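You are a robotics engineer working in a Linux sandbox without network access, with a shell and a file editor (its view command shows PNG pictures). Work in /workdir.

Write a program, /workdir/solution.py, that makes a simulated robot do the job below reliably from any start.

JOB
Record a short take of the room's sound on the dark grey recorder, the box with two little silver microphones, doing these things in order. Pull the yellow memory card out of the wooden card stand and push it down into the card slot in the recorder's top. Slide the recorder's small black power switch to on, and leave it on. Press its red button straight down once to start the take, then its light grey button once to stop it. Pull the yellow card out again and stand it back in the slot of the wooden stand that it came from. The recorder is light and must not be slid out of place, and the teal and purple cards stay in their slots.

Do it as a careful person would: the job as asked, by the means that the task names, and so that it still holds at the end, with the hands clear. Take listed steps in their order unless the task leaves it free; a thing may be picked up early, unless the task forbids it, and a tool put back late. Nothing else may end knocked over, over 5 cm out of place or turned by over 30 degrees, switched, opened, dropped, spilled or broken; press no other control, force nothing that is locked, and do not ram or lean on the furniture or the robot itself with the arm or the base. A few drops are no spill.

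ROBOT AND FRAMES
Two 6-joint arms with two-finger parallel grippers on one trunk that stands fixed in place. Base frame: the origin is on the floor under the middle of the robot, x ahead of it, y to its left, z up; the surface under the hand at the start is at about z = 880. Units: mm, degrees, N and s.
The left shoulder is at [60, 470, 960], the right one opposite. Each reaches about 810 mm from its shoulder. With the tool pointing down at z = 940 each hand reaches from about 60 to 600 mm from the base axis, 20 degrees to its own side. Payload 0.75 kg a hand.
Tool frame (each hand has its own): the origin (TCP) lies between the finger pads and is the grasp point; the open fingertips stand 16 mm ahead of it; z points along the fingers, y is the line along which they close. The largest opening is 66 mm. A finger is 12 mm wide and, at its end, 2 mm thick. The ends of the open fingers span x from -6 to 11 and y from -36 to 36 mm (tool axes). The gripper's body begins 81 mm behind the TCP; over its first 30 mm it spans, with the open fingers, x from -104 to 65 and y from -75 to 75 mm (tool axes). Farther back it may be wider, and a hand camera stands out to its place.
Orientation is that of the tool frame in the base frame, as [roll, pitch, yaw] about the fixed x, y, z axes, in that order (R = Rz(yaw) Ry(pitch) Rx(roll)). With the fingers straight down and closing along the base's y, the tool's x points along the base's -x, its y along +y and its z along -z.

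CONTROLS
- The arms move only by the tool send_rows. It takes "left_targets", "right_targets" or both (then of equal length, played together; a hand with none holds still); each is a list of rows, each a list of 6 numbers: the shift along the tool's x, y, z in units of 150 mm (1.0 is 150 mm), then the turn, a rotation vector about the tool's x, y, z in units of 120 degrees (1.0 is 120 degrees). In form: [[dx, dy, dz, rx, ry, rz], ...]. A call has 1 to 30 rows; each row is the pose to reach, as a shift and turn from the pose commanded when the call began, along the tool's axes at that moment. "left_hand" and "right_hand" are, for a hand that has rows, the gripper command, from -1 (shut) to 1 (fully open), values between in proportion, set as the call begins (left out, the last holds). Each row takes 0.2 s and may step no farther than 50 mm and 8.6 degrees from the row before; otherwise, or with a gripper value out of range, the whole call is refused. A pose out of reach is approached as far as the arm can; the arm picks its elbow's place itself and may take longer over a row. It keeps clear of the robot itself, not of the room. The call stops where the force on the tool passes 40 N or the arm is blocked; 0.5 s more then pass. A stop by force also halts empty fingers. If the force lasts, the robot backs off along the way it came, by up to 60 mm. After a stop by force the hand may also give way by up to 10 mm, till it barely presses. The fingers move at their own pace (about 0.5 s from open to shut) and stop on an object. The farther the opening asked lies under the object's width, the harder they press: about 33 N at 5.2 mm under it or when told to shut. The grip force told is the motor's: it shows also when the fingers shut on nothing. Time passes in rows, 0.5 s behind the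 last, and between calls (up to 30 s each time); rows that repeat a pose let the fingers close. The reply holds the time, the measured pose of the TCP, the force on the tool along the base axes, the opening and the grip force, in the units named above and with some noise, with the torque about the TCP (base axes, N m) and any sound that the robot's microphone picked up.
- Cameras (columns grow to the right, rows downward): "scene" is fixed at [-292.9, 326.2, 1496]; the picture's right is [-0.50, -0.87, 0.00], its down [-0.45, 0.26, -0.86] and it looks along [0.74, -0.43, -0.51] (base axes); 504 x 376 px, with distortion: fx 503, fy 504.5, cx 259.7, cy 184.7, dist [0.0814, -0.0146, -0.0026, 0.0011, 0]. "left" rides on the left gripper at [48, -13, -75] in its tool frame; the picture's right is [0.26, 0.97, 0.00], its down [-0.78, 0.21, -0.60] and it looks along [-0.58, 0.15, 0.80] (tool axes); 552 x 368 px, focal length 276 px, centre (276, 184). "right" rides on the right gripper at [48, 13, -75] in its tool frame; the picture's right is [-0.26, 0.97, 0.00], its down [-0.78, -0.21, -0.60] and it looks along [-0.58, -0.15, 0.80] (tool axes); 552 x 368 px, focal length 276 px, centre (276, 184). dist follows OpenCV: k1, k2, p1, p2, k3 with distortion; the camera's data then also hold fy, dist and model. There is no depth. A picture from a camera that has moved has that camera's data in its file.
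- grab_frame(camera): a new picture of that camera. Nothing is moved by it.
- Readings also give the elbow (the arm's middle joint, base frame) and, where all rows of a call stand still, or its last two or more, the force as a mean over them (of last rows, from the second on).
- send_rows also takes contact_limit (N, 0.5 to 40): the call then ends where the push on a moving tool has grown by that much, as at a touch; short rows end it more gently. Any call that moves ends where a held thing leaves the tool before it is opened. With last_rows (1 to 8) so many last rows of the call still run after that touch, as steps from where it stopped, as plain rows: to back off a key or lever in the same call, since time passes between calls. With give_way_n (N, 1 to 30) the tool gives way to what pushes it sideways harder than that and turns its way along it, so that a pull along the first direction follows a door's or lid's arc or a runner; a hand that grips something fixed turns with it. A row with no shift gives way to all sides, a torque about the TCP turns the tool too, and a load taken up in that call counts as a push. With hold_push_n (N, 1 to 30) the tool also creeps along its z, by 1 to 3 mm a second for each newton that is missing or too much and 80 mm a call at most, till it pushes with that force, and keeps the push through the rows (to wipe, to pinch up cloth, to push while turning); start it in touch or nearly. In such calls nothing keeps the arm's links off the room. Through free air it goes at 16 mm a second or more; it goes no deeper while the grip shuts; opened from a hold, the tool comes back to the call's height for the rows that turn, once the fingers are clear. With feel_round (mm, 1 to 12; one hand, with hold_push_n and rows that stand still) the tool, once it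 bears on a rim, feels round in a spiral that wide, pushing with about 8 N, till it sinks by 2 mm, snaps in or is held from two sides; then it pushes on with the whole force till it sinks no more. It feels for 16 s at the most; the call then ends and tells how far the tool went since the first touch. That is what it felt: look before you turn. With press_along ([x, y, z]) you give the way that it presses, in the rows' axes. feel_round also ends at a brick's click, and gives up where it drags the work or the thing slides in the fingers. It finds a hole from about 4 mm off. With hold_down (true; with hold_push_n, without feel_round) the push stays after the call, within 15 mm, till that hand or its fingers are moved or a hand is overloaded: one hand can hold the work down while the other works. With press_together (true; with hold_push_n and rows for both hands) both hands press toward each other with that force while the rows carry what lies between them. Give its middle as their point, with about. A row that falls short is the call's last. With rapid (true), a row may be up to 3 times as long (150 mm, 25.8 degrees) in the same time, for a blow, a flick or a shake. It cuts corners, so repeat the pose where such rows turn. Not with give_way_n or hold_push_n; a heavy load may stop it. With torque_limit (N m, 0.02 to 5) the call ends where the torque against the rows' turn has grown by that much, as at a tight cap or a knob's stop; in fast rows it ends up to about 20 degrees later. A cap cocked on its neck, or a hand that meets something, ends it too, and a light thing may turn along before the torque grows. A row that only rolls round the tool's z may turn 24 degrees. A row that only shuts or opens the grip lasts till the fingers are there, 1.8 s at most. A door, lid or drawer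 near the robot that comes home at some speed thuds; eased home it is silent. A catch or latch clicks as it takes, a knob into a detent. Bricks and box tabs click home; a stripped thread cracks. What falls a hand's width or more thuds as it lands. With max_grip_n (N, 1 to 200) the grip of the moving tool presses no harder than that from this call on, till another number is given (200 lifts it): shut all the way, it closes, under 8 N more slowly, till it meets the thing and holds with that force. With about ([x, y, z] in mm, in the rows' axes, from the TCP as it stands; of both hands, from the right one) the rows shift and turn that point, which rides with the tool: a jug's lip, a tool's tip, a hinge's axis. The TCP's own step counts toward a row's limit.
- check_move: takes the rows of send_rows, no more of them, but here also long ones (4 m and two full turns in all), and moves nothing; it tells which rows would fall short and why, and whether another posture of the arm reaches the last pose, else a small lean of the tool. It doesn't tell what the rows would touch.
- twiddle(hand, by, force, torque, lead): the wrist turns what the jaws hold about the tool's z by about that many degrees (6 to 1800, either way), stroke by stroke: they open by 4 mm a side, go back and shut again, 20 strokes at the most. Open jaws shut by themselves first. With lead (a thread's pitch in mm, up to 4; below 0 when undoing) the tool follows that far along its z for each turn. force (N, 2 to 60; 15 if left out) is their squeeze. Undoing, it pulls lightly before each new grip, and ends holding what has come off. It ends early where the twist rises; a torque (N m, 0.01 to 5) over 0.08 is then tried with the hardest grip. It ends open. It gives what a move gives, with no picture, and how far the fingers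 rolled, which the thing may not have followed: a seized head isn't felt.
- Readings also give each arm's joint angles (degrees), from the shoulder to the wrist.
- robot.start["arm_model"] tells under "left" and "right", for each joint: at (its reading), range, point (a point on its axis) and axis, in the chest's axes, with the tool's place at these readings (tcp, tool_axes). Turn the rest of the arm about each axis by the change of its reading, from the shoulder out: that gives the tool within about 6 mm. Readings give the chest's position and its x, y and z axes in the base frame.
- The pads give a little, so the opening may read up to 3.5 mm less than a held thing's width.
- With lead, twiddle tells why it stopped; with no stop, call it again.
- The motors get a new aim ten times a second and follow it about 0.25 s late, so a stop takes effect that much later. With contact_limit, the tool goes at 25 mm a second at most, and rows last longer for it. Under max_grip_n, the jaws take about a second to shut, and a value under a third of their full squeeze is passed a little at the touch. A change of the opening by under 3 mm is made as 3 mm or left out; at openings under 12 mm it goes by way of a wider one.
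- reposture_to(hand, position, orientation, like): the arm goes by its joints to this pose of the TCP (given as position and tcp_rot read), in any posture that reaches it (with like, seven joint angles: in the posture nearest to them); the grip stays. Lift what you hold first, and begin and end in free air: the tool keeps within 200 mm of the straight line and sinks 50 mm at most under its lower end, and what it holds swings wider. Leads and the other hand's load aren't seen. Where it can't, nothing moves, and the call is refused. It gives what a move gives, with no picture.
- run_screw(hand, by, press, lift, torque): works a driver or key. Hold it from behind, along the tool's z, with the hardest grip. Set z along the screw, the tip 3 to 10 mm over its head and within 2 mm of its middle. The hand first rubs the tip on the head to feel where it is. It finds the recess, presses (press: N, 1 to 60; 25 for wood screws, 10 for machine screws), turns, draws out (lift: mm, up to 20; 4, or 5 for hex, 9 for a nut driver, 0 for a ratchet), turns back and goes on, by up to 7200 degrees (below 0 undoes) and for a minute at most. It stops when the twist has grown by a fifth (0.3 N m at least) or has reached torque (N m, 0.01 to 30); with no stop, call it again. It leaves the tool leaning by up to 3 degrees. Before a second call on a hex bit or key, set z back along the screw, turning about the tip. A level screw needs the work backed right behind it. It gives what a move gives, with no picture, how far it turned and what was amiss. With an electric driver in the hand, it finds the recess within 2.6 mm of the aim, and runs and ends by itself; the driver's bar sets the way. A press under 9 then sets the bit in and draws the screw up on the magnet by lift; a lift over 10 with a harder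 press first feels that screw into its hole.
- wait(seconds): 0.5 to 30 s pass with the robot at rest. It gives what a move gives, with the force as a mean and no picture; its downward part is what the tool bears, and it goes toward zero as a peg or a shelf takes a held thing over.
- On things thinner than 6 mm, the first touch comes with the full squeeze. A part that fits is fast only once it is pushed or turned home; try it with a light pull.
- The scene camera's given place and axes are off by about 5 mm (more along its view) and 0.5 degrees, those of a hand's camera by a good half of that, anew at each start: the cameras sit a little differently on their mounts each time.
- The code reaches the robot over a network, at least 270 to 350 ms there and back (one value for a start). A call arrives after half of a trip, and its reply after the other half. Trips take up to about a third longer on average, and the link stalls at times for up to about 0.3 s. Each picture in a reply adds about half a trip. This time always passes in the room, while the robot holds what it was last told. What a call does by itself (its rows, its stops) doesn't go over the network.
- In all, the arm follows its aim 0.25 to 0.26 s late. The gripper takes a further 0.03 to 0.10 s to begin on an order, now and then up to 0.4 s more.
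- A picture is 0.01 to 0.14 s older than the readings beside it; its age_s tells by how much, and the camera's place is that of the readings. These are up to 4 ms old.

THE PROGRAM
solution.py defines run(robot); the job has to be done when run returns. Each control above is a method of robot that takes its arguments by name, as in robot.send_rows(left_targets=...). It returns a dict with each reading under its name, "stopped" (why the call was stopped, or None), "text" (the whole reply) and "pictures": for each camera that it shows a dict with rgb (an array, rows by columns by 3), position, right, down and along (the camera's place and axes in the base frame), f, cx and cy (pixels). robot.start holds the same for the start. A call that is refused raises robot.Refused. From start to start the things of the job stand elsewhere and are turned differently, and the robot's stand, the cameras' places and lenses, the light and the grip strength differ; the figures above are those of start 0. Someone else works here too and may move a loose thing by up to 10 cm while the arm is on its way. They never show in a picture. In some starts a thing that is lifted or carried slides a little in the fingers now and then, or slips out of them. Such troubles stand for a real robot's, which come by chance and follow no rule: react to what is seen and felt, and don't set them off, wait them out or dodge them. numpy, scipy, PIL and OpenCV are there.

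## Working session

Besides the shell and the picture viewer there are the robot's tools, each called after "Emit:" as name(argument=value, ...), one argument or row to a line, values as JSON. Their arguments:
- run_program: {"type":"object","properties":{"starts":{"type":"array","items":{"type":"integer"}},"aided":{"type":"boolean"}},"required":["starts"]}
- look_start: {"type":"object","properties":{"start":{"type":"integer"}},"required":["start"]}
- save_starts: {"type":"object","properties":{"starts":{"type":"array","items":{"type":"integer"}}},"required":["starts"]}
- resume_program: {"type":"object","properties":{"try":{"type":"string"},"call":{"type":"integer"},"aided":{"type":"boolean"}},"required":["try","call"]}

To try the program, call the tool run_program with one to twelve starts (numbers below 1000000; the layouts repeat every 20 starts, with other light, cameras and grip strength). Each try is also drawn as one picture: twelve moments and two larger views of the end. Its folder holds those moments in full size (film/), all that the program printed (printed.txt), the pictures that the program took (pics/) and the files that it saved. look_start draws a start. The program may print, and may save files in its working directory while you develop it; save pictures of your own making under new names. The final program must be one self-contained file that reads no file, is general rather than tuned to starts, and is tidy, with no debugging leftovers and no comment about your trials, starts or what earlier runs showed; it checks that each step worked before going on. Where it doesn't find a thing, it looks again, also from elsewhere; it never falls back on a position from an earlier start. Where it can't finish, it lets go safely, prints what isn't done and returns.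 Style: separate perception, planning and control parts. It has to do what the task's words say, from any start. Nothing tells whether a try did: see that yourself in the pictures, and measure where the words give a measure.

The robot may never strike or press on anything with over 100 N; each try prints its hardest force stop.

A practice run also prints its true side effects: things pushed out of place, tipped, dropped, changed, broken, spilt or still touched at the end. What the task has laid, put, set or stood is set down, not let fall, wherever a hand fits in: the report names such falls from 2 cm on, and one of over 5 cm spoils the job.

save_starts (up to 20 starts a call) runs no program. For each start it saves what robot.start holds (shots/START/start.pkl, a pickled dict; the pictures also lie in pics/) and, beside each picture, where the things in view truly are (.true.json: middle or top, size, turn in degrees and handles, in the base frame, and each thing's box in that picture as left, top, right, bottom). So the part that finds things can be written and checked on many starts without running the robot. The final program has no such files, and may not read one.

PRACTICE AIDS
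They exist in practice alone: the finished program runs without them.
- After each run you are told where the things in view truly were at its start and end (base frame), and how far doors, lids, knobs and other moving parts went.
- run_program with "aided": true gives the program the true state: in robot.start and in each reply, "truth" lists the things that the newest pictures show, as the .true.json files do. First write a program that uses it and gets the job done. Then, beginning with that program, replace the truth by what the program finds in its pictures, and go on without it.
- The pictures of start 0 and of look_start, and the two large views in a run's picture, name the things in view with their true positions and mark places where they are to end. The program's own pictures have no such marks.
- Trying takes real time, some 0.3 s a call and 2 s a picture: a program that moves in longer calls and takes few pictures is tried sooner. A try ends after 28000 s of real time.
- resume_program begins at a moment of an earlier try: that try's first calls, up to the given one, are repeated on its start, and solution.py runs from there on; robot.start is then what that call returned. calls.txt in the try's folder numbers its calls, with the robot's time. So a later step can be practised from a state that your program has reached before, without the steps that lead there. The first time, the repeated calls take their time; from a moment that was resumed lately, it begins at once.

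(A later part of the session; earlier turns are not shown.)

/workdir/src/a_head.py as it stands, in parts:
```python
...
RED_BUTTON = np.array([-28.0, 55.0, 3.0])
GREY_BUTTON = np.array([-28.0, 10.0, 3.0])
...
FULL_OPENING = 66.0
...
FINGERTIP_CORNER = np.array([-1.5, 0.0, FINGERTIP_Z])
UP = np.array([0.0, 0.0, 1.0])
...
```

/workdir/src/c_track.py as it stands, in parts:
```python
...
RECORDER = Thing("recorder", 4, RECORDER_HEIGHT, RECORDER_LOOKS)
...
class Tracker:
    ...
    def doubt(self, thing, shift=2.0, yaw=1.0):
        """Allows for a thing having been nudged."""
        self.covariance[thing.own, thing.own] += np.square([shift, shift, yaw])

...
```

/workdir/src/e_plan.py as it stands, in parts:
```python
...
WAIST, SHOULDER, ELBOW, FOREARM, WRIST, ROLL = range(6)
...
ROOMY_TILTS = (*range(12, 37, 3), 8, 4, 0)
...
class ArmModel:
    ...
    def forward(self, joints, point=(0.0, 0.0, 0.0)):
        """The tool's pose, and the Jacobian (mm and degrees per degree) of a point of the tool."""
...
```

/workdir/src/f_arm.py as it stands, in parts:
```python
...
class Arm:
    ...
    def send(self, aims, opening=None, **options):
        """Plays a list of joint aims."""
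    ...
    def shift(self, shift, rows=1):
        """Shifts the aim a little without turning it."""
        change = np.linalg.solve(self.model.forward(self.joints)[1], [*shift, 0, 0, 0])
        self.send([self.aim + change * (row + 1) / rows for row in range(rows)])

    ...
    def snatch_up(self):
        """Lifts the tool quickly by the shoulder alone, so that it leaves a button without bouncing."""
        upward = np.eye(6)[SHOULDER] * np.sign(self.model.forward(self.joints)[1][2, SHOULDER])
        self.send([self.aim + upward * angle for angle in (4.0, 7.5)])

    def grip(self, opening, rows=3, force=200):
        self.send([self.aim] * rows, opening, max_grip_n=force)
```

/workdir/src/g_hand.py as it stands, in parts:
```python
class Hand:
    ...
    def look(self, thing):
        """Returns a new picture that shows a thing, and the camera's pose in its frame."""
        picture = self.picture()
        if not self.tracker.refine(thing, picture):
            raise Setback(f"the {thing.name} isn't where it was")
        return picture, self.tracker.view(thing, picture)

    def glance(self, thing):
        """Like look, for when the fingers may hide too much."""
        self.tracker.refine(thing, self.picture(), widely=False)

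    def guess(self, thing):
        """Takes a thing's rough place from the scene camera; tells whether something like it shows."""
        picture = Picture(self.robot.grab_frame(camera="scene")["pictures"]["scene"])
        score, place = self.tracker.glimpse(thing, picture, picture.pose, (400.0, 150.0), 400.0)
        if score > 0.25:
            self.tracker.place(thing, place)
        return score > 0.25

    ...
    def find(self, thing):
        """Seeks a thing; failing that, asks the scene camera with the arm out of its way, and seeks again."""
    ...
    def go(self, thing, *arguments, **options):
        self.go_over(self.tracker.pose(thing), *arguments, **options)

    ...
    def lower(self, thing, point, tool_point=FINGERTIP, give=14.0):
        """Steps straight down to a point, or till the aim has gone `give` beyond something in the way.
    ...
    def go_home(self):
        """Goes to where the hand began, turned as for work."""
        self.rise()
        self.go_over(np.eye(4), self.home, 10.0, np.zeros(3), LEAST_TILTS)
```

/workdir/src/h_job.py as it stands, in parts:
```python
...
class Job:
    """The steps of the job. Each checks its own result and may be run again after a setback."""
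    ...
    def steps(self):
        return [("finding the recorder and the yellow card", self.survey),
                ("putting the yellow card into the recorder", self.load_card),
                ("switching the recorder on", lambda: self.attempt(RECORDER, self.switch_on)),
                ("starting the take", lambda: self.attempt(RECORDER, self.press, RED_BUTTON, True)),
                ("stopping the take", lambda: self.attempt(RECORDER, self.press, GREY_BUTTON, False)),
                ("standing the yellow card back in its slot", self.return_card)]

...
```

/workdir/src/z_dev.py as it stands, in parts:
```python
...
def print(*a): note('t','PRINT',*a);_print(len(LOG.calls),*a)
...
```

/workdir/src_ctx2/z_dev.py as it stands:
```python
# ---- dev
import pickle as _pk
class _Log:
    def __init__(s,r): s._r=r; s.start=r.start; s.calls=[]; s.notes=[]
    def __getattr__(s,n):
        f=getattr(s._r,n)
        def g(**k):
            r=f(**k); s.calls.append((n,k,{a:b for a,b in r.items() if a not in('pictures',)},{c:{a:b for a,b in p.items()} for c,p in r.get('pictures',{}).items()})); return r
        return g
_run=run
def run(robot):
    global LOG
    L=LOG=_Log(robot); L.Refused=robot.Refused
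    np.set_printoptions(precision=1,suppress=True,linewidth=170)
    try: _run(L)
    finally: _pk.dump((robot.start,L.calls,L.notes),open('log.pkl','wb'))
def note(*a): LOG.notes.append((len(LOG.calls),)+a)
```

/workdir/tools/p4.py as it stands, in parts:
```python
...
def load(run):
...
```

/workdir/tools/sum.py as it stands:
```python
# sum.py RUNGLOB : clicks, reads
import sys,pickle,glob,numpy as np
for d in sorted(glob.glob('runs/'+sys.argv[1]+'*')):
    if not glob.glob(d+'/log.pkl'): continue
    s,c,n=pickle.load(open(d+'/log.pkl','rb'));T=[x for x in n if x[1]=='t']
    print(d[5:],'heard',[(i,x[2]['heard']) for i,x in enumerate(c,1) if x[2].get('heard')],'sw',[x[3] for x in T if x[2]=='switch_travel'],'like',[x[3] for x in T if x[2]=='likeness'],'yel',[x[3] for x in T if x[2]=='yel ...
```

```bash
cd /workdir; cat tools/dv.py; python3 - <<'E'
import pickle
s,c,n=pickle.load(open('runs/019_start11/log.pkl','rb'))
for i in (115,116,117):
    nm,k,r=c[i-1][:3]
    print(i,k, r['text'])
    for t in r.get('truth',[]):
        if 'button' in t['name']: print('   ',t)
E
cat runs/019_start11/printed.txt; ls runs/019_start11
```

```text
import sys,pickle,glob,time
sys.path.insert(0,'tools')
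exec(''.join(open(f).read() for f in sorted(glob.glob('src/[a-y]_*.py'))))
np.set_printoptions(precision=2,suppress=True,linewidth=170)
def loadrun(run): return pickle.load(open(glob.glob('runs/'+run+'*')[0]+'/log.pkl','rb'))
def gam(a,g=.7): return (255*(np.clip(a,0,255)/255.)**g).astype(np.uint8)
def lookat(run,call):
    s,calls,notes=run
    n=[n for n in notes if n[0]==call and n[1]=='look'][-1]
    K=Tracker(s);K.state=n[2].copy();K.mount=n[3];K.mount_quality=1;K.last_reading=n[4];K.empty_slot=next((a for a in STAND_SLOTS if n[8] is not None and (a==n[8]).all()),None);P=K.take(calls[call-1][3]['left'],n[4],n[5])
    if n[9] is not None: P.hide(K.mount,apply(n[9],card_corners()))
    return K,P,(STAND if n[6] else RECORDER)
def fitpic(run,call,box=(0,0,552,368),sc=1):
    K,P,th=lookat(run,call);v=K.view(th,P);E=recorder_edges() if th is RECORDER else stand_edges(v[:3,3],K.empty_slot)
    P.rgb=P.rgb*(.75+.25*P.clear[...,None]);im=overlay(P,[(v,E)],box,sc);cv2.putText(im,str(call),(4,16),0,.55,(0,255,255),2);return im
def overlay(P,items,box=(0,0,552,368),sc=2,g=.7,reach=3):
    im=cv2.resize(gam(P.rgb[box[1]:box[3],box[0]:box[2]],g),None,fx=sc,fy=sc,interpolation=cv2.INTER_CUBIC)
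    for pose,E in items:
        S=EdgeSearch(P,pose,E,reach);px,ok=S.peaks();e=((px-S.pixels)*S.normal).sum(1)
        for p,o,d,v in zip(S.pixels,ok,e,S.visible):
            if v: cv2.circle(im,tuple(np.round((p+.5-box[:2])*sc-.5).astype(int)),1,(0,255,0) if o and abs(d)<.8 else (0,200,255) if o else (255,0,0),-1)
    return im
def save(ims,cols):
    ims=list(ims);h=max(i.shape[0] for i in ims);w=max(i.shape[1] for i in ims);ims=[np.pad(i,((0,h-i.shape[0]),(0,w-i.shape[1]),(0,0))) for i in ims]
    while len(ims)%cols: ims.append(ims[0]*0)
    cv2.imwrite('pics/a.png',np.vstack([np.hstack(ims[i:i+cols]) for i in range(0,len(ims),cols)])[:,:,::-1])
115 {'left_targets': [[-0.0022483150881795933, 0.0018197845282164357, 0.007467876302988922, -1.508624830429726e-06, 2.3448829475312564e-07, 6.134338476524077e-06]]} clock: 152.4
left_position: [489.5, 239.4, 941.5]
left_tcp_rot: [-171.3, -14.0, -88.6]
left_wrist_force: [3.7, -1.8, 5.9]
left_moment: [0.25, 0.35, -0.06]
left_opening: 0.9
left_gripper_force: 0.1
left_joint angles: [24.7, 18.8, 0.0, 89.1, 10.1, 58.4, 112.9]
left_elbow: [199.0, 406.0, 1225.1]
right_position: [376.9, -586.5, 1157.6]
right_tcp_rot: [180.0, -0.5, 179.7]
right_wrist_force: [0.1, 0.1, -0.7]
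right_moment: [-0.02, 0.0, -0.01]
right_opening: 65.9
right_gripper_force: 0.1
right_joint angles: [-20.1, -0.8, 0.0, 72.0, -0.2, 109.3, -19.9]
right_elbow: [112.0, -488.8, 1260.9]
left joints allow a turn about the tool's z of: [280.0, -60.0]
chest position: [0.0, -0.0, 959.9]
chest axes: [[1.0, 0.0, 0.0], [0.0, 1.0, 0.0], [0.0, 0.0, 1.0]]
    {'name': "recorder's red button", 'centre': [493.0, 235.0, 920.0], 'moves': 'slides', 'axis': [0.0, 0.0, -1.0], 'now': -0.0, 'shut_open': [0.0, 2.0]}
    {'name': "recorder's grey button", 'centre': [493.0, 190.0, 920.0], 'moves': 'slides', 'axis': [0.0, 0.0, -1.0], 'now': -0.0, 'shut_open': [0.0, 2.0]}
116 {'left_targets': [[-0.00728856621164604, 0.004754352221803705, 0.028618058670468446, -5.9534942613808485e-08, -7.961443500562127e-06, 1.5212337875396369e-05], [-0.014764202222538022, 0.009780616454754636, 0.057076038846792014, 9.616607764086041e-06, -3.5343044292727747e-05, 2.3154717084504232e-05]]} clock: 154.2
left_position: [490.7, 239.2, 936.6]
left_tcp_rot: [-170.9, -14.3, -88.6]
left_wrist_force: [-1.1, 1.1, 10.2]
left_moment: [0.18, 0.15, -0.07]
left_opening: 0.0
left_gripper_force: 26.1
left_joint angles: [24.7, 19.0, 0.0, 89.8, 10.3, 57.0, 112.7]
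left_elbow: [199.9, 406.1, 1224.1]
right_position: [376.9, -586.5, 1157.6]
right_tcp_rot: [180.0, -0.5, 179.7]
right_wrist_force: [0.3, 0.0, 1.3]
right_moment: [-0.02, -0.01, 0.01]
right_opening: 65.9
right_gripper_force: 0.0
right_joint angles: [-20.1, -0.8, 0.0, 72.0, -0.2, 109.3, -19.9]
right_elbow: [112.0, -488.8, 1260.9]
left joints allow a turn about the tool's z of: [280.0, -60.0]
chest position: [-0.2, -0.0, 959.9]
chest axes: [[1.0, 0.0, 0.0002], [0.0, 1.0, 0.0001], [-0.0002, -0.0001, 1.0]]
heard: click, click
    {'name': "recorder's red button", 'centre': [495.0, 234.0, 918.0], 'moves': 'slides', 'axis': [0.0, 0.0, -1.0], 'now': 2.0, 'shut_open': [0.0, 2.0]}
    {'name': "recorder's grey button", 'centre': [495.0, 189.0, 920.0], 'moves': 'slides', 'axis': [0.0, 0.0, -1.0], 'now': -0.0, 'shut_open': [0.0, 2.0]}
117 {'left_targets': [[0.05630810033051077, -0.03872592737989104, -0.21582591535105092, 0.029110530987558184, 0.015509119282697525, 0.004811997070716762], [0.10004750963479683, -0.06128792873252147, -0.40771311854879966, 0.05458224560167158, 0.029079598655057864, 0.009022494507593928]]} clock: 155.5
left_position: [490.5, 239.4, 978.1]
left_tcp_rot: [-166.2, -16.5, -89.7]
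left_wrist_force: [12.3, -4.6, -2.1]
left_moment: [-0.15, -0.23, 0.08]
left_opening: 0.0
left_gripper_force: 25.8
left_joint angles: [24.7, 13.9, 0.0, 90.1, 10.4, 56.8, 112.7]
left_elbow: [178.0, 416.0, 1236.9]
right_position: [376.9, -586.5, 1157.6]
right_tcp_rot: [180.0, -0.5, 179.7]
right_wrist_force: [-0.8, 0.0, -0.9]
right_moment: [-0.01, -0.01, -0.01]
right_opening: 65.9
right_gripper_force: 0.1
right_joint angles: [-20.1, -0.8, 0.0, 72.0, -0.2, 109.3, -19.9]
right_elbow: [112.0, -488.8, 1260.9]
left joints allow a turn about the tool's z of: [280.0, -60.0]
chest position: [0.0, -0.0, 959.9]
chest axes: [[1.0, 0.0, 0.0], [0.0, 1.0, 0.0], [0.0, 0.0, 1.0]]
    {'name': "recorder's red button", 'centre': [495.0, 234.0, 920.0], 'moves': 'slides', 'axis': [0.0, 0.0, -1.0], 'now': -0.0, 'shut_open': [0.0, 2.0]}
    {'name': "recorder's grey button", 'centre': [495.0, 189.0, 920.0], 'moves': 'slides', 'axis': [0.0, 0.0, -1.0], 'now': -0.0, 'shut_open': [0.0, 2.0]}
174 Trying again: the fingers didn't get round the card.
258 The take is recorded and the yellow card is back in the stand.
calls.txt
film
film.png
log.pkl
pics
printed.txt
solution.py
```

```bash
cd /workdir; python3 tools/sum.py 01[6-9]
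```

```text
Traceback (most recent call last):
  File "/workdir/tools/sum.py", line 6, in <module>
    print(d[5:],'heard',[(i,x[2]['heard']) for i,x in enumerate(c,1) if x[2].get('heard')],'sw',[x[3] for x in T if x[2]=='switch_travel'],'like',[x[3] for x in T if x[2]=='likeness'],'yel',[x[3] for x in T if x[2]=='yellow_share'],'minagree',min(x[6][2] for x in T if x[2]=='refine' and x[4]=='main' and x[5]),'mount',[x[3] for x in T if x[2]=='calib'][-1:])
                                                                                                                                                                                                                                                   ~~~^^^^^^^^^^^^^^^^^^^^^^^^^^^^^^^^^^^^^^^^^^^^^^^^^^^^^^^^^^^^^^^^
  File "/workdir/tools/sum.py", line 6, in <genexpr>
    print(d[5:],'heard',[(i,x[2]['heard']) for i,x in enumerate(c,1) if x[2].get('heard')],'sw',[x[3] for x in T if x[2]=='switch_travel'],'like',[x[3] for x in T if x[2]=='likeness'],'yel',[x[3] for x in T if x[2]=='yellow_share'],'minagree',min(x[6][2] for x in T if x[2]=='refine' and x[4]=='main' and x[5]),'mount',[x[3] for x in T if x[2]=='calib'][-1:])
                                                                                                                                                                                                                                                       ~~~~^^^
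IndexError: tuple index out of range
```

```bash
cd /workdir; cat > tools/clicks.py <<'E'
import sys,pickle,glob,numpy as np
for d in sorted(glob.glob('runs/'+sys.argv[1]+'*')):
    if not glob.glob(d+'/log.pkl'): continue
    s,c,n=pickle.load(open(d+'/log.pkl','rb'))
    for i,x in enumerate(c):
        r=x[2]
        if r.get('heard'):
            p=next(y[2] for y in c[i-1::-1] if 'left_position' in y[2])
            print(d[5:],i+1,repr(r['heard']),'rows',len(x[1]['left_targets']),'dt',round(r['clock']-p['clock'],1),'open',p['left_opening'],r['left_opening'],'gf',p['left_gripper_force'],r['left_gripper_force'],'dpos',np.round(np.subtract(r['left_position'],p['left_position']),1),'cmd',round(150*np.linalg.norm(x[1]['left_targets'][-1][:3]),1),[t['now'] for t in r.get('truth',[]) if 'button' in t['name']])
E
python3 tools/clicks.py 01[4-9]
```

```text
014_start0 152 'click' rows 2 dt 1.2 open 0.0 0.0 gf 25.5 25.8 dpos [-0.5  0.1 -5. ] cmd 9.0 [2.0, -0.0]
014_start0 167 'click' rows 2 dt 1.3 open 0.0 0.0 gf 25.8 25.6 dpos [ 0.9 -0.3 -5.6] cmd 9.0 [-0.0, 2.0]
015_start1 156 'click' rows 2 dt 1.2 open 0.0 0.0 gf 24.9 25.1 dpos [ 1.9 -0.8 -4.6] cmd 9.0 [2.0, -0.0]
015_start1 171 'click' rows 2 dt 1.2 open 0.0 0.0 gf 25.8 26.3 dpos [ 0.2 -0.4 -6.1] cmd 9.0 [-0.0, 2.0]
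015_start3 116 'click' rows 2 dt 1.3 open 0.0 0.0 gf 25.6 26.1 dpos [ 0.4  0.  -6.1] cmd 8.9 [2.0, -0.0]
015_start3 129 'click' rows 2 dt 1.3 open 0.0 0.0 gf 24.2 23.9 dpos [ 1.9 -1.  -5.2] cmd 9.0 [-0.0, 2.0]
016_start4 265 'click' rows 2 dt 1.4 open 0.0 0.0 gf 20.8 21.6 dpos [ 1.  -0.5 -6.1] cmd 9.0 [2.0, -0.0]
016_start5 129 'click' rows 2 dt 1.2 open 0.0 0.0 gf 18.3 18.0 dpos [ 0.7 -0.3 -6.4] cmd 9.0 [2.0, -0.0]
016_start5 144 'click' rows 2 dt 1.3 open 0.0 0.0 gf 20.1 20.5 dpos [ 0.4 -0.3 -5.1] cmd 9.0 [-0.0, 2.0]
016_start7 149 'click' rows 2 dt 1.2 open 0.0 0.0 gf 23.3 23.6 dpos [ 0.6 -0.2 -2. ] cmd 4.0 [2.0, -0.0]
016_start7 212 'click' rows 2 dt 1.2 open 0.0 0.0 gf 23.1 23.5 dpos [-0.2  0.1 -8.5] cmd 9.0 [-0.0, 1.4]
017_start17 202 'click' rows 2 dt 1.2 open 0.0 0.0 gf 18.8 19.4 dpos [-0.5  0.2 -5.9] cmd 9.0 [2.0, -0.0]
017_start17 229 'click' rows 2 dt 1.3 open 0.0 0.0 gf 20.3 19.4 dpos [ 0.2  0.2 -4.5] cmd 9.0 [-0.0, 2.0]
017_start2 119 'click' rows 2 dt 1.3 open 0.0 0.0 gf 19.6 20.1 dpos [ 1.3 -1.2 -5.6] cmd 8.9 [2.0, -0.0]
017_start2 135 'click' rows 2 dt 1.3 open 0.0 0.0 gf 19.9 19.2 dpos [ 0.6 -0.6 -4.2] cmd 9.0 [-0.0, 2.0]
017_start4 136 'click' rows 2 dt 1.3 open 0.0 0.0 gf 21.8 21.9 dpos [ 0.3 -0.5 -5.8] cmd 9.0 [2.0, -0.0]
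017_start4 154 'click, click' rows 2 dt 1.3 open 0.0 0.0 gf 21.0 20.9 dpos [ 0.5 -0.1 -4.2] cmd 9.0 [-0.0, 2.0]
017_start7 160 'click' rows 2 dt 1.3 open 0.0 0.0 gf 23.5 24.0 dpos [ 0.8 -0.6 -4.7] cmd 9.0 [1.9, -0.0]
017_start7 161 'click' rows 5 dt 1.9 open 0.0 0.0 gf 24.0 23.7 dpos [-1.7  0.4 15. ] cmd 44.8 [-0.0, -0.0]
017_start7 182 'click' rows 2 dt 1.2 open 0.0 0.0 gf 23.4 23.4 dpos [ 0.4 -0.3 -5. ] cmd 9.0 [-0.0, 2.0]
018_start10 120 'click' rows 2 dt 1.2 open 0.0 0.0 gf 0.1 0.0 dpos [ 1.4 -0.9 -5.5] cmd 8.9 [2.0, -0.0]
018_start10 137 'click' rows 2 dt 1.2 open 0.4 0.4 gf 0.1 0.0 dpos [ 0.1 -1.1 -5. ] cmd 8.9 [-0.0, 2.0]
018_start6 120 'click' rows 2 dt 1.2 open 0.7 0.7 gf 0.1 0.0 dpos [ 2.4 -0.3 -4.9] cmd 9.0 [2.0, -0.0]
018_start6 133 'click' rows 2 dt 1.3 open 0.0 0.0 gf 18.3 17.9 dpos [ 2.4 -1.4 -4.6] cmd 9.0 [-0.0, 2.0]
018_start7 175 'click' rows 2 dt 1.3 open 0.0 0.0 gf 0.1 0.0 dpos [ 0.4 -0.5 -6.3] cmd 9.0 [2.0, -0.0]
018_start7 192 'click' rows 2 dt 1.2 open 0.0 0.0 gf 0.0 0.0 dpos [ 0.2  0.  -5.7] cmd 9.0 [-0.0, 2.0]
018_start8 124 'click, click' rows 2 dt 1.2 open 0.0 0.0 gf 25.8 25.5 dpos [ 0.9  0.  -5.9] cmd 9.0 [2.0, -0.0]
018_start8 142 'click' rows 2 dt 1.2 open 0.0 0.0 gf 0.1 0.1 dpos [ 0.  -0.1 -4.3] cmd 9.0 [-0.0, 2.0]
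019_start11 116 'click, click' rows 2 dt 1.8 open 0.9 0.0 gf 0.1 26.1 dpos [ 1.2 -0.2 -4.9] cmd 9.0 [2.0, -0.0]
019_start11 135 'click' rows 2 dt 1.3 open 0.0 0.0 gf 25.5 26.0 dpos [ 0.7 -0.4 -5.2] cmd 9.0 [-0.0, 2.0]
019_start14 122 'click' rows 2 dt 1.3 open 0.0 0.2 gf 0.0 0.5 dpos [ 1.2 -0.2 -4.6] cmd 8.9 [2.0, -0.0]
019_start14 137 'click' rows 2 dt 1.2 open 0.0 0.2 gf 0.1 0.8 dpos [ 1.  -0.2 -5.4] cmd 8.9 [-0.0, 2.0]
019_start15 221 'click' rows 2 dt 1.2 open 0.0 0.0 gf 0.0 0.4 dpos [ 0.5 -0.1 -5.1] cmd 8.9 [2.0, -0.0]
019_start15 238 'click' rows 2 dt 1.2 open 0.0 0.0 gf 0.2 0.4 dpos [ 0.1 -0.3 -5.7] cmd 9.0 [-0.0, 2.0]
019_start19 119 'click' rows 2 dt 1.3 open 0.7 0.7 gf 0.0 0.6 dpos [ 1.3 -1.5 -5. ] cmd 8.9 [2.0, -0.0]
019_start19 135 'click' rows 2 dt 1.4 open 0.7 0.7 gf 0.1 0.1 dpos [ 0.6 -0.3 -5.6] cmd 8.9 [-0.0, 2.0]
019_start9 120 'click' rows 2 dt 1.3 open 0.0 0.0 gf 25.7 25.3 dpos [ 1.4 -0.4 -5.4] cmd 8.9 [2.0, -0.0]
019_start9 133 'click' rows 2 dt 1.2 open 0.0 0.0 gf 25.7 25.8 dpos [ 1.5 -0.7 -4.6] cmd 8.9 [-0.0, 2.0]
```

```bash
cd /workdir; cat tools/build.sh; ls tools; sed -n 1,12p runs/019_start11/calls.txt; sed -n 96,104p runs/019_start11/calls.txt | cut -c1-200; cat tools/ed.py
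```

```text
#!/bin/bash
# build.sh final | dev | exp FILE
cd /workdir
case $1 in
 final) cat src/[a-y]_*.py > solution.py;;
 dev) cat src/[a-y]_*.py src/z_*.py > solution.py;;
 exp) cat src/[a-y]_*.py $2 src/z_dev.py > solution.py;;
esac
python -m py_compile solution.py && wc -l solution.py
build.sh
calib_fing.py
calib_rec.py
calls.py
cardpic.py
cards.py
cardtest.py
clicks.py
common.py
dv.py
ed.py
exp1.py
exp2.py
exp3.py
exp4.py
exp_arm.py
fing.pkl
fit0.py
fp.py
jt.py
kin.py
mounts.py
mouth.py
moved.py
p2.py
p3.py
p4.py
p5.py
p6.py
path.py
plot.py
poses002.pkl
replay.py
sc.py
sheet.py
show.py
stiff.py
sum.py
t2.py
t3.py
t4.py
t_fing.py
tr.sh
trace.py
1 0.4 s grab_frame
2 1.3 s grab_frame
3 6.5 s send_rows
4 10.0 s send_rows
5 10.3 s grab_frame
6 12.3 s send_rows
7 12.7 s grab_frame
8 15.7 s send_rows
9 16.0 s grab_frame
10 17.9 s send_rows
11 18.2 s grab_frame
12 21.4 s send_rows
96 125.6 s send_rows
97 127.9 s send_rows
98 129.7 s send_rows
99 131.6 s send_rows
100 133.3 s send_rows
101 136.2 s send_rows
102 136.5 s grab_frame
103 138.9 s send_rows
104 139.2 s grab_frame
def edit(p,*pairs):
    p='/workdir/src/'+p;s=open(p).read()
    for old,new in pairs:
        if isinstance(old,tuple):
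            a=s.index(old[0]);b=s.index(old[1],a) if old[1] else len(s);s=s[:a]+new+s[b:]
        else:
            assert s.count(old)==1,(p,old,s.count(old));s=s.replace(old,new)
    open(p,'w').write(s)
```

```bash
cd /workdir; cat > tools/exp5.py <<'E'


def run(robot):
    job = Job(robot); hand=job.hand; arm=job.arm
    job.hand.guess(RECORDER); hand.go_home(); hand.find(RECORDER)
    res=collections.defaultdict(list)
    styles={'A':(9,2),'B':(9,8),'C':(9,1),'D':(1.5,1)}
    for rep in range(16):
        button=(RED_BUTTON,GREY_BUTTON)[rep%2]
        job.tracker.doubt(RECORDER)
        hand.go(RECORDER, [-12, 15, 55], 12.0, tilts=ROOMY_TILTS, opening=FULL_OPENING)
        hand.look(RECORDER)
        hand.go(RECORDER, button + UP * 28, 12.0, FINGERTIP_CORNER, ROOMY_TILTS, opening=0.0)
        for name,(d,rows) in styles.items():
            hand.go(RECORDER, button + UP * 11, 12.0, FINGERTIP_CORNER, ROOMY_TILTS, step=6.0)
            if name=='A': hand.glance(RECORDER)
            hand.lower(RECORDER, button + UP * 3, FINGERTIP_CORNER)
            c0=arm.clicks
            for k in range(12 if name=='D' else 3):
                arm.shift(-UP*(d if k==0 or name=='D' else 4),rows=rows)
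                if arm.clicks>c0: break
            now=max(t['now'] for t in arm.reply['truth'] if 'button' in t['name'])
            c1=arm.clicks
            arm.snatch_up()
            res[name].append((c1-c0,arm.clicks-c1,k,now))
    for name in res: print(name,' '.join('%d%d'%r[:2] for r in res[name]),[r[3] for r in res[name] if r[3]<1.95])
E
tools/build.sh exp tools/exp5.py
```

```text
1266 solution.py
```

Emit:
run_program(
  starts=[8,2],
  aided=true,
)

```text
start 8: the program ran to its end; ended at 928 s after 818 calls; force stops 0; side effects: none; picture: runs/020_start8/film.png
truly, at the start (base frame, mm): memory card middle [436.0, 45.0, 902.0], turned -90.0 degrees; recorder's card slot top [481.0, 125.0, 906.0], turned -90.0 degrees; recorder power switch middle [422.0, 120.0, 923.0], slid to 0.0 (shut 0.0, open 12.0); recorder's red button middle [428.0, 235.0, 920.0], slid to -0.0 (shut 0.0, open 2.0); recorder's grey button middle [428.0, 190.0, 920.0], slid to -0.0 (shut 0.0, open 2.0); card stand's left slot top [436.0, 45.0, 886.0], turned -90.0 degrees; lid middle [430.0, -744.0, 1058.0], turned -68.0 degrees; effects pan knob middle [410.0, -535.0, 951.0], turned to 135.0 degrees (shut 0.0, open 270.0); phones knob middle [466.0, -596.0, 960.0], turned to 60.0 degrees (shut 0.0, open 270.0); effects send knob middle [440.0, -534.0, 957.0], turned to 135.0 degrees (shut 0.0, open 270.0); effects bass knob middle [471.0, -532.0, 961.0], turned to 135.0 degrees (shut 0.0, open 270.0); aux pan knob middle [408.0, -504.0, 951.0], turned to 135.0 degrees (shut 0.0, open 270.0); aux send knob middle [439.0, -503.0, 957.0], turned to 135.0 degrees (shut 0.0, open 270.0); guitar lead middle [570.0, -459.0, 1152.0]; aux bass knob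 middle [469.0, -501.0, 961.0], turned to 135.0 degrees (shut 0.0, open 270.0); phantom power switch middle [504.0, -566.0, 964.0], slid to -0.0 (shut 0.0, open 12.0)
truly, at the end (base frame, mm): memory card middle [436.0, 45.0, 902.0], turned -90.0 degrees; recorder's card slot top [495.0, 113.0, 906.0], turned -91.0 degrees; recorder power switch middle [436.0, 109.0, 923.0], slid to 0.0 (shut 0.0, open 12.0); recorder's red button middle [445.0, 224.0, 920.0], slid to -0.0 (shut 0.0, open 2.0); recorder's grey button middle [444.0, 179.0, 920.0], slid to -0.0 (shut 0.0, open 2.0); card stand's left slot top [436.0, 45.0, 886.0], turned -90.0 degrees; desk recorder middle [495.0, 168.0, 899.0], turned -91.0 degrees; lid middle [430.0, -744.0, 1058.0], turned -68.0 degrees; memory card middle [436.0, 0.0, 902.0], turned -90.0 degrees; card stand middle [436.0, 0.0, 889.0], turned -90.0 degrees; effects pan knob middle [410.0, -535.0, 951.0], turned to 135.0 degrees (shut 0.0, open 270.0); phones knob middle [466.0, -596.0, 960.0], turned to 60.0 degrees (shut 0.0, open 270.0); effects send knob middle [440.0, -534.0, 957.0], turned to 135.0 degrees (shut 0.0, open 270.0); effects bass knob middle [471.0, -532.0, 961.0], turned to 135.0 degrees (shut 0.0, open 270.0); aux pan knob middle [408.0, -504.0, 951.0], turned to 135.0 degrees (shut 0.0, open 270.0); aux send knob middle [439.0, -503.0, 957.0], turned to 135.0 degrees (shut 0.0, open 270.0)
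truly, parts that move: recorder power switch slides from 0 (shut) to 12 (open) mm: 0 at the start, 0 to 0 on the way, 0 at the end; recorder's red button slides from 0 (shut) to 2 (open) mm: -0 at the start, -0 to 2 on the way, -0 at the end; recorder's grey button slides from 0 (shut) to 2 (open) mm: -0 at the start, -0 to 2 on the way, -0 at the end; effects pan knob turns from 0 (shut) to 270 (open) degrees: 135 at the start, 135 to 135 on the way, 135 at the end; phones knob turns from 0 (shut) to 270 (open) degrees: 60 at the start, 60 to 60 on the way, 60 at the end; effects send knob turns from 0 (shut) to 270 (open) degrees: 135 at the start, 135 to 135 on the way, 135 at the end; effects bass knob turns from 0 (shut) to 270 (open) degrees: 135 at the start, 135 to 135 on the way, 135 at the end; aux pan knob turns from 0 (shut) to 270 (open) degrees: 135 at the start, 135 to 135 on the way, 135 at the end
818 A 10 10 10 10 10 10 10 10 10 10 10 10 10 10 10 10 []
818 B 10 10 10 10 10 10 10 10 10 10 10 10 10 10 10 10 [1.6]
818 C 10 10 10 10 10 10 10 10 10 10 10 10 10 10 10 10 [1.6, 1.7, 1.9, 1.7]
818 D 10 10 10 10 10 10 10 10 10 10 10 10 10 10 10 10 [1.6, 1.5, 1.8, 1.4, 1.4, 1.5, 1.5, 1.2, 1.5, 1.9, 1.5, 1.7, 1.7]

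start 2: the program ran to its end; ended at 1014 s after 841 calls; force stops 0; side effects: none; picture: runs/020_start2/film.png
truly, at the start (base frame, mm): memory card middle [276.0, 45.0, 902.0], turned -90.0 degrees; recorder's card slot top [321.0, 125.0, 906.0], turned -90.0 degrees; recorder power switch middle [262.0, 120.0, 923.0], slid to 0.0 (shut 0.0, open 12.0); recorder's red button middle [268.0, 235.0, 920.0], slid to -0.0 (shut 0.0, open 2.0); recorder's grey button middle [268.0, 190.0, 920.0], slid to -0.0 (shut 0.0, open 2.0); card stand's left slot top [276.0, 45.0, 886.0], turned -90.0 degrees; lid middle [380.0, -744.0, 1058.0], turned -68.0 degrees; guitar lead middle [520.0, -459.0, 1152.0]; phones knob middle [416.0, -596.0, 960.0], turned to 60.0 degrees (shut 0.0, open 270.0); effects send knob middle [390.0, -534.0, 957.0], turned to 135.0 degrees (shut 0.0, open 270.0); effects bass knob middle [421.0, -532.0, 961.0], turned to 135.0 degrees (shut 0.0, open 270.0); phantom power switch middle [454.0, -566.0, 964.0], slid to -0.0 (shut 0.0, open 12.0); mixer power switch middle [456.0, -598.0, 964.0], slid to -0.0 (shut 0.0, open 12.0); effects treble knob middle [452.0, -531.0, 966.0], turned to 135.0 degrees (shut 0.0, open 270.0); effects pan knob middle [360.0, -535.0, 951.0], turned to 135.0 degrees (shut 0.0, open 270.0); aux send knob middle [389.0, -503.0, 957.0], turned to 135.0 degrees (shut 0.0, open 270.0)
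truly, at the end (base frame, mm): memory card middle [278.0, 35.0, 902.0], turned -90.0 degrees; recorder's card slot top [347.0, 87.0, 906.0], turned -90.0 degrees; recorder power switch middle [288.0, 82.0, 923.0], slid to 0.0 (shut 0.0, open 12.0); recorder's grey button middle [294.0, 152.0, 920.0], slid to -0.0 (shut 0.0, open 2.0); card stand's left slot top [277.0, 35.0, 886.0], turned -90.0 degrees; desk recorder middle [346.0, 142.0, 899.0], turned -90.0 degrees; memory card middle [277.0, -10.0, 902.0], turned -90.0 degrees; lid middle [380.0, -744.0, 1058.0], turned -68.0 degrees; card stand middle [277.0, -10.0, 889.0], turned -90.0 degrees; guitar lead middle [520.0, -459.0, 1152.0]; phones knob middle [416.0, -596.0, 960.0], turned to 60.0 degrees (shut 0.0, open 270.0); effects send knob middle [390.0, -534.0, 957.0], turned to 135.0 degrees (shut 0.0, open 270.0); effects bass knob middle [421.0, -532.0, 961.0], turned to 135.0 degrees (shut 0.0, open 270.0); phantom power switch middle [454.0, -566.0, 964.0], slid to -0.0 (shut 0.0, open 12.0); mixer power switch middle [456.0, -598.0, 964.0], slid to -0.0 (shut 0.0, open 12.0); effects treble knob middle [452.0, -531.0, 966.0], turned to 135.0 degrees (shut 0.0, open 270.0)
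truly, parts that move: recorder power switch slides from 0 (shut) to 12 (open) mm: 0 at the start, 0 to 0 on the way, 0 at the end; recorder's red button slides from 0 (shut) to 2 (open) mm: -0 at the start, -0 to 2 on the way, -0 at the end; recorder's grey button slides from 0 (shut) to 2 (open) mm: -0 at the start, -0 to 2 on the way, -0 at the end; phones knob turns from 0 (shut) to 270 (open) degrees: 60 at the start, 60 to 60 on the way, 60 at the end; effects send knob turns from 0 (shut) to 270 (open) degrees: 135 at the start, 135 to 135 on the way, 135 at the end; effects bass knob turns from 0 (shut) to 270 (open) degrees: 135 at the start, 135 to 135 on the way, 135 at the end; phantom power switch slides from 0 (shut) to 12 (open) mm: -0 at the start, -0 to -0 on the way, -0 at the end; mixer power switch slides from 0 (shut) to 12 (open) mm: -0 at the start, -0 to -0 on the way, -0 at the end
841 A 10 10 10 10 10 10 10 10 10 10 10 10 10 10 10 10 []
841 B 10 10 10 10 10 10 10 10 10 10 10 10 10 10 10 10 []
841 C 10 10 10 10 10 10 10 10 10 10 10 10 10 10 10 10 []
841 D 10 10 10 10 10 10 10 10 10 10 10 10 10 10 10 10 [1.2, 1.9, 1.6, 1.3, 1.4, 1.6, 1.9, 1.8, 1.6, 1.6]
```

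```bash
cd /workdir; cat > tools/exp5.py <<'E'


def run(robot):
    job = Job(robot); hand=job.hand; arm=job.arm
    for name,step in job.steps()[:3]: step()
    res=collections.defaultdict(list)
    styles={'A':(9,2),'B':(9,8),'D':(1.5,1)}
    for rep in range(16):
        button=(RED_BUTTON,GREY_BUTTON)[rep%2]
        job.tracker.doubt(RECORDER)
        hand.go(RECORDER, [-12, 15, 55], 12.0, tilts=ROOMY_TILTS, opening=FULL_OPENING)
        hand.look(RECORDER)
        hand.go(RECORDER, button + UP * 28, 12.0, FINGERTIP_CORNER, ROOMY_TILTS, opening=0.0)
        for name,(d,rows) in styles.items():
            hand.go(RECORDER, button + UP * 13, 12.0, FINGERTIP_CORNER, ROOMY_TILTS, step=6.0)
            if name=='A': hand.glance(RECORDER)
            hand.lower(RECORDER, button + UP * 3, FINGERTIP_CORNER)
            c0=arm.clicks
            for k in range(12 if name=='D' else 3):
                arm.shift(-UP*(d if k==0 or name=='D' else 4),rows=rows)
                if arm.clicks>c0: break
            now=max(t['now'] for t in arm.reply['truth'] if 'button' in t['name'])
            c1=arm.clicks
            arm.snatch_up()
            res[name].append((c1-c0,arm.clicks-c1,k,now))
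    for name in res: print(name,' '.join('%d%d'%r[:2] for r in res[name]),[r[3] for r in res[name] if r[3]<1.95])
E
tools/build.sh exp tools/exp5.py
```

```text
1266 solution.py
```

Emit:
run_program(
  starts=[8,11],
  aided=true,
)

```text
start 8: the program ran to its end; ended at 945 s after 839 calls; force stops 0; side effects: none; picture: runs/021_start8/film.png
truly, at the start (base frame, mm): memory card middle [436.0, 45.0, 902.0], turned -90.0 degrees; recorder's card slot top [481.0, 125.0, 906.0], turned -90.0 degrees; recorder power switch middle [422.0, 120.0, 923.0], slid to 0.0 (shut 0.0, open 12.0); recorder's red button middle [428.0, 235.0, 920.0], slid to -0.0 (shut 0.0, open 2.0); recorder's grey button middle [428.0, 190.0, 920.0], slid to -0.0 (shut 0.0, open 2.0); card stand's left slot top [436.0, 45.0, 886.0], turned -90.0 degrees; lid middle [430.0, -744.0, 1058.0], turned -68.0 degrees; effects pan knob middle [410.0, -535.0, 951.0], turned to 135.0 degrees (shut 0.0, open 270.0); phones knob middle [466.0, -596.0, 960.0], turned to 60.0 degrees (shut 0.0, open 270.0); effects send knob middle [440.0, -534.0, 957.0], turned to 135.0 degrees (shut 0.0, open 270.0); effects bass knob middle [471.0, -532.0, 961.0], turned to 135.0 degrees (shut 0.0, open 270.0); aux pan knob middle [408.0, -504.0, 951.0], turned to 135.0 degrees (shut 0.0, open 270.0); aux send knob middle [439.0, -503.0, 957.0], turned to 135.0 degrees (shut 0.0, open 270.0); guitar lead middle [570.0, -459.0, 1152.0]; aux bass knob middle [469.0, -501.0, 961.0], turned to 135.0 degrees (shut 0.0, open 270.0); phantom power switch middle [504.0, -566.0, 964.0], slid to -0.0 (shut 0.0, open 12.0)
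truly, at the end (base frame, mm): memory card middle [495.0, 116.0, 922.0], turned -89.0 degrees; recorder's card slot top [495.0, 116.0, 906.0], turned -90.0 degrees; recorder power switch middle [447.0, 111.0, 923.0], slid to 11.4 (shut 0.0, open 12.0); recorder's red button middle [441.0, 226.0, 920.0], slid to -0.0 (shut 0.0, open 2.0); recorder's grey button middle [442.0, 181.0, 920.0], slid to -0.0 (shut 0.0, open 2.0); card stand's left slot top [436.0, 45.0, 886.0], turned -90.0 degrees; desk recorder middle [494.0, 171.0, 899.0], turned -90.0 degrees; lid middle [430.0, -744.0, 1058.0], turned -68.0 degrees; memory card middle [436.0, 0.0, 902.0], turned -90.0 degrees; card stand middle [436.0, 0.0, 889.0], turned -90.0 degrees; effects pan knob middle [410.0, -535.0, 951.0], turned to 135.0 degrees (shut 0.0, open 270.0); phones knob middle [466.0, -596.0, 960.0], turned to 60.0 degrees (shut 0.0, open 270.0); effects send knob middle [440.0, -534.0, 957.0], turned to 135.0 degrees (shut 0.0, open 270.0); effects bass knob middle [471.0, -532.0, 961.0], turned to 135.0 degrees (shut 0.0, open 270.0); aux pan knob middle [408.0, -504.0, 951.0], turned to 135.0 degrees (shut 0.0, open 270.0); aux send knob middle [439.0, -503.0, 957.0], turned to 135.0 degrees (shut 0.0, open 270.0)
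truly, parts that move: recorder power switch slides from 0 (shut) to 12 (open) mm: 0 at the start, 0 to 12 on the way, 11.4 at the end; recorder's red button slides from 0 (shut) to 2 (open) mm: -0 at the start, -0 to 2 on the way, -0 at the end; recorder's grey button slides from 0 (shut) to 2 (open) mm: -0 at the start, -0 to 2 on the way, -0 at the end; effects pan knob turns from 0 (shut) to 270 (open) degrees: 135 at the start, 135 to 135 on the way, 135 at the end; phones knob turns from 0 (shut) to 270 (open) degrees: 60 at the start, 60 to 60 on the way, 60 at the end; effects send knob turns from 0 (shut) to 270 (open) degrees: 135 at the start, 135 to 135 on the way, 135 at the end; effects bass knob turns from 0 (shut) to 270 (open) degrees: 135 at the start, 135 to 135 on the way, 135 at the end; aux pan knob turns from 0 (shut) to 270 (open) degrees: 135 at the start, 135 to 135 on the way, 135 at the end
839 A 10 10 10 20 10 10 10 10 10 10 10 20 10 10 10 10 [1.8, 1.7]
839 B 10 10 10 10 10 20 10 10 10 10 10 10 10 10 10 10 [1.6, 1.8]
839 D 10 10 10 10 10 10 10 10 10 10 10 10 10 10 10 10 [1.3, 1.5, 1.5, 1.3, 1.9, 1.8, 1.3, 1.7, 1.9, 1.5, 1.3, 1.7, 1.6, 1.3, 1.5]

start 11: the program ran to its end; ended at 1103 s after 927 calls; force stops 0; side effects: none; picture: runs/021_start11/film.png
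truly, at the start (base frame, mm): memory card middle [500.0, 45.0, 902.0], turned -90.0 degrees; recorder's card slot top [545.0, 125.0, 906.0], turned -90.0 degrees; recorder power switch middle [486.0, 120.0, 923.0], slid to 0.0 (shut 0.0, open 12.0); recorder's red button middle [492.0, 235.0, 920.0], slid to -0.0 (shut 0.0, open 2.0); recorder's grey button middle [492.0, 190.0, 920.0], slid to -0.0 (shut 0.0, open 2.0); card stand's left slot top [500.0, 45.0, 886.0], turned -90.0 degrees; lid middle [380.0, -744.0, 1058.0], turned -68.0 degrees; guitar lead middle [520.0, -459.0, 1152.0]; phones knob middle [416.0, -596.0, 960.0], turned to 60.0 degrees (shut 0.0, open 270.0); effects send knob middle [390.0, -534.0, 957.0], turned to 135.0 degrees (shut 0.0, open 270.0); effects bass knob middle [421.0, -532.0, 961.0], turned to 135.0 degrees (shut 0.0, open 270.0); mixer power switch middle [456.0, -598.0, 964.0], slid to -0.0 (shut 0.0, open 12.0); phantom power switch middle [454.0, -566.0, 964.0], slid to -0.0 (shut 0.0, open 12.0); effects treble knob middle [452.0, -531.0, 966.0], turned to 135.0 degrees (shut 0.0, open 270.0); effects pan knob middle [360.0, -535.0, 951.0], turned to 135.0 degrees (shut 0.0, open 270.0); aux send knob middle [389.0, -503.0, 957.0], turned to 135.0 degrees (shut 0.0, open 270.0)
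truly, at the end (base frame, mm): memory card middle [558.0, 116.0, 922.0], turned -91.0 degrees; recorder's card slot top [556.0, 117.0, 906.0], turned -91.0 degrees; recorder power switch middle [509.0, 112.0, 923.0], slid to 12.0 (shut 0.0, open 12.0); recorder's red button middle [504.0, 227.0, 920.0], slid to -0.0 (shut 0.0, open 2.0); recorder's grey button middle [503.0, 182.0, 920.0], slid to -0.0 (shut 0.0, open 2.0); card stand's left slot top [500.0, 45.0, 886.0], turned -90.0 degrees; desk recorder middle [556.0, 172.0, 899.0], turned -91.0 degrees; lid middle [380.0, -744.0, 1058.0], turned -68.0 degrees; guitar lead middle [520.0, -459.0, 1152.0]; memory card middle [500.0, 0.0, 902.0], turned -90.0 degrees; phones knob middle [416.0, -596.0, 960.0], turned to 60.0 degrees (shut 0.0, open 270.0); card stand middle [500.0, 0.0, 889.0], turned -90.0 degrees; effects send knob middle [390.0, -534.0, 957.0], turned to 135.0 degrees (shut 0.0, open 270.0); effects bass knob middle [421.0, -532.0, 961.0], turned to 135.0 degrees (shut 0.0, open 270.0); mixer power switch middle [456.0, -598.0, 964.0], slid to -0.0 (shut 0.0, open 12.0); phantom power switch middle [454.0, -566.0, 964.0], slid to -0.0 (shut 0.0, open 12.0)
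truly, parts that move: recorder power switch slides from 0 (shut) to 12 (open) mm: 0 at the start, 0 to 12 on the way, 12 at the end; recorder's red button slides from 0 (shut) to 2 (open) mm: -0 at the start, -0 to 2 on the way, -0 at the end; recorder's grey button slides from 0 (shut) to 2 (open) mm: -0 at the start, -0 to 2 on the way, -0 at the end; phones knob turns from 0 (shut) to 270 (open) degrees: 60 at the start, 60 to 60 on the way, 60 at the end; effects send knob turns from 0 (shut) to 270 (open) degrees: 135 at the start, 135 to 135 on the way, 135 at the end; effects bass knob turns from 0 (shut) to 270 (open) degrees: 135 at the start, 135 to 135 on the way, 135 at the end; mixer power switch slides from 0 (shut) to 12 (open) mm: -0 at the start, -0 to -0 on the way, -0 at the end; phantom power switch slides from 0 (shut) to 12 (open) mm: -0 at the start, -0 to -0 on the way, -0 at the end
88 Trying again: the card doesn't slip into the recorder's slot.
927 A 20 10 10 10 10 10 10 10 10 10 10 10 10 10 10 10 []
927 B 10 10 10 10 10 10 10 10 10 10 10 10 10 10 10 10 [1.7]
927 D 10 20 10 10 10 10 10 10 10 10 10 10 10 10 10 10 [1.5, 1.5, 1.9, 1.8, 1.3, 1.2, 1.9, 1.3, 1.2, 1.5, 1.3, 1.6, 1.6, 1.6, 1.9]
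```

```bash
cd /workdir; python3 tools/clicks.py 021 | grep -B1 -A1 "click, click"; python3 - <<'E'
import pickle,glob
for run in ('017_start4','018_start8','020_start8','021_start8'):
    s,c,n=pickle.load(open(f'runs/{run}/log.pkl','rb'))
    print(run,[(i,x[1]['max_grip_n']) for i,x in enumerate(c,1) if 'max_grip_n' in x[1]])
E
```

```text
021_start11 178 'click, click' rows 2 dt 1.8 open 0.9 0.0 gf 0.0 25.9 dpos [ 0.5 -0.2 -5.7] cmd 9.0 [2.0, -0.0]
021_start11 191 'click' rows 8 dt 2.5 open 0.0 0.0 gf 26.0 26.5 dpos [ 0.1  0.  -4.4] cmd 9.0 [2.0, -0.0]
--
021_start11 241 'click' rows 8 dt 2.5 open 0.0 0.0 gf 25.7 25.9 dpos [ 0.4  0.  -4.9] cmd 9.0 [-0.0, 2.0]
021_start11 259 'click, click' rows 1 dt 1.1 open 0.0 0.0 gf 26.0 25.6 dpos [ 0.4 -0.7 -1.4] cmd 1.5 [-0.0, 1.5]
021_start11 275 'click' rows 2 dt 1.3 open 0.6 0.8 gf 0.2 1.0 dpos [ 1.9 -1.1 -4.3] cmd 9.0 [2.0, -0.0]
--
021_start8 256 'click' rows 1 dt 1.0 open 0.0 0.0 gf 0.0 0.0 dpos [ 0.1 -0.1 -1.1] cmd 1.5 [1.5, -0.0]
021_start8 270 'click, click' rows 2 dt 1.2 open 0.0 0.0 gf 0.0 0.2 dpos [ 0.  -0.2 -5.4] cmd 8.9 [-0.0, 2.0]
021_start8 282 'click' rows 8 dt 2.4 open 0.0 0.0 gf 0.1 0.0 dpos [-1.  -1.  -5.1] cmd 9.0 [-0.0, 2.0]
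--
021_start8 361 'click' rows 2 dt 1.2 open 0.0 0.0 gf 0.0 0.6 dpos [ 0.7 -0.3 -4.3] cmd 8.9 [-0.0, 2.0]
021_start8 374 'click, click' rows 8 dt 2.4 open 0.0 0.0 gf 0.1 0.7 dpos [ 0.8 -0.3 -4.9] cmd 8.9 [-0.0, 2.0]
021_start8 392 'click' rows 1 dt 1.0 open 0.0 0.0 gf 0.1 0.1 dpos [-0.2  0.  -1.2] cmd 1.5 [-0.0, 1.9]
--
021_start8 619 'click' rows 1 dt 1.0 open 0.0 0.0 gf 25.6 26.1 dpos [ 0.  -0.1 -1.3] cmd 1.5 [1.5, -0.0]
021_start8 635 'click, click' rows 2 dt 1.2 open 0.0 0.0 gf 25.9 25.8 dpos [ 1.3 -0.8 -4.4] cmd 8.9 [-0.0, 2.0]
021_start8 649 'click' rows 8 dt 2.4 open 0.0 0.0 gf 26.0 25.8 dpos [-0.6  0.2 -5. ] cmd 8.9 [-0.0, 2.0]
017_start4 [(45, 200), (96, 200), (115, 8), (116, 8), (117, 8), (118, 8), (119, 200), (176, 200), (370, 200)]
018_start8 [(35, 200), (79, 200), (103, 8), (104, 8), (105, 8), (106, 8), (107, 8), (168, 200), (221, 200)]
020_start8 []
021_start8 [(30, 200), (94, 200), (117, 8), (118, 8), (119, 8), (120, 8), (121, 8)]
```

```bash
cd /workdir; cat > tools/exp5.py <<'E'


def run(robot):
    job = Job(robot); hand=job.hand; arm=job.arm
    for name,step in job.steps()[:3]: step()
    arm.grip(FULL_OPENING)
    res=collections.defaultdict(list)
    def shoulder(d,rows):
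        J=arm.model.forward(arm.joints)[1][2,SHOULDER]
        arm.send([arm.aim-np.eye(6)[SHOULDER]*d/J*(k+1)/rows for k in range(rows)])
    styles={'A':lambda:arm.shift(-UP*9,2),'C':lambda:arm.shift(-UP*13,1),'S':lambda:shoulder(13,1)}
    for rep in range(24):
        button=(RED_BUTTON,GREY_BUTTON)[rep%2]
        job.tracker.doubt(RECORDER)
        hand.go(RECORDER, [-12, 15, 55], 12.0, tilts=ROOMY_TILTS, opening=FULL_OPENING)
        hand.look(RECORDER)
        hand.go(RECORDER, button + UP * 28, 12.0, FINGERTIP_CORNER, ROOMY_TILTS, opening=0.0)
        for name in 'ACSACS':
            hand.go(RECORDER, button + UP * 9, 12.0, FINGERTIP_CORNER, ROOMY_TILTS, step=6.0)
            hand.lower(RECORDER, button + UP * 3, FINGERTIP_CORNER)
            c0=arm.clicks
            def rec(): return np.array([t for t in arm.reply['truth'] if 'red button' in t['name']][0]['centre'][:2])
            r0=rec()
            styles[name]()
            now=max(t['now'] for t in arm.reply['truth'] if 'button' in t['name'])
            c1=arm.clicks
            arm.snatch_up()
            res[name].append((c1-c0,arm.clicks-c1,rec()-r0,now))
    for name in res: print(name,collections.Counter('%d%d'%r[:2] for r in res[name]),np.mean([r[2] for r in res[name]],0).round(2).tolist(),min(r[3] for r in res[name]))
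E
tools/build.sh exp tools/exp5.py
```

```text
1269 solution.py
```

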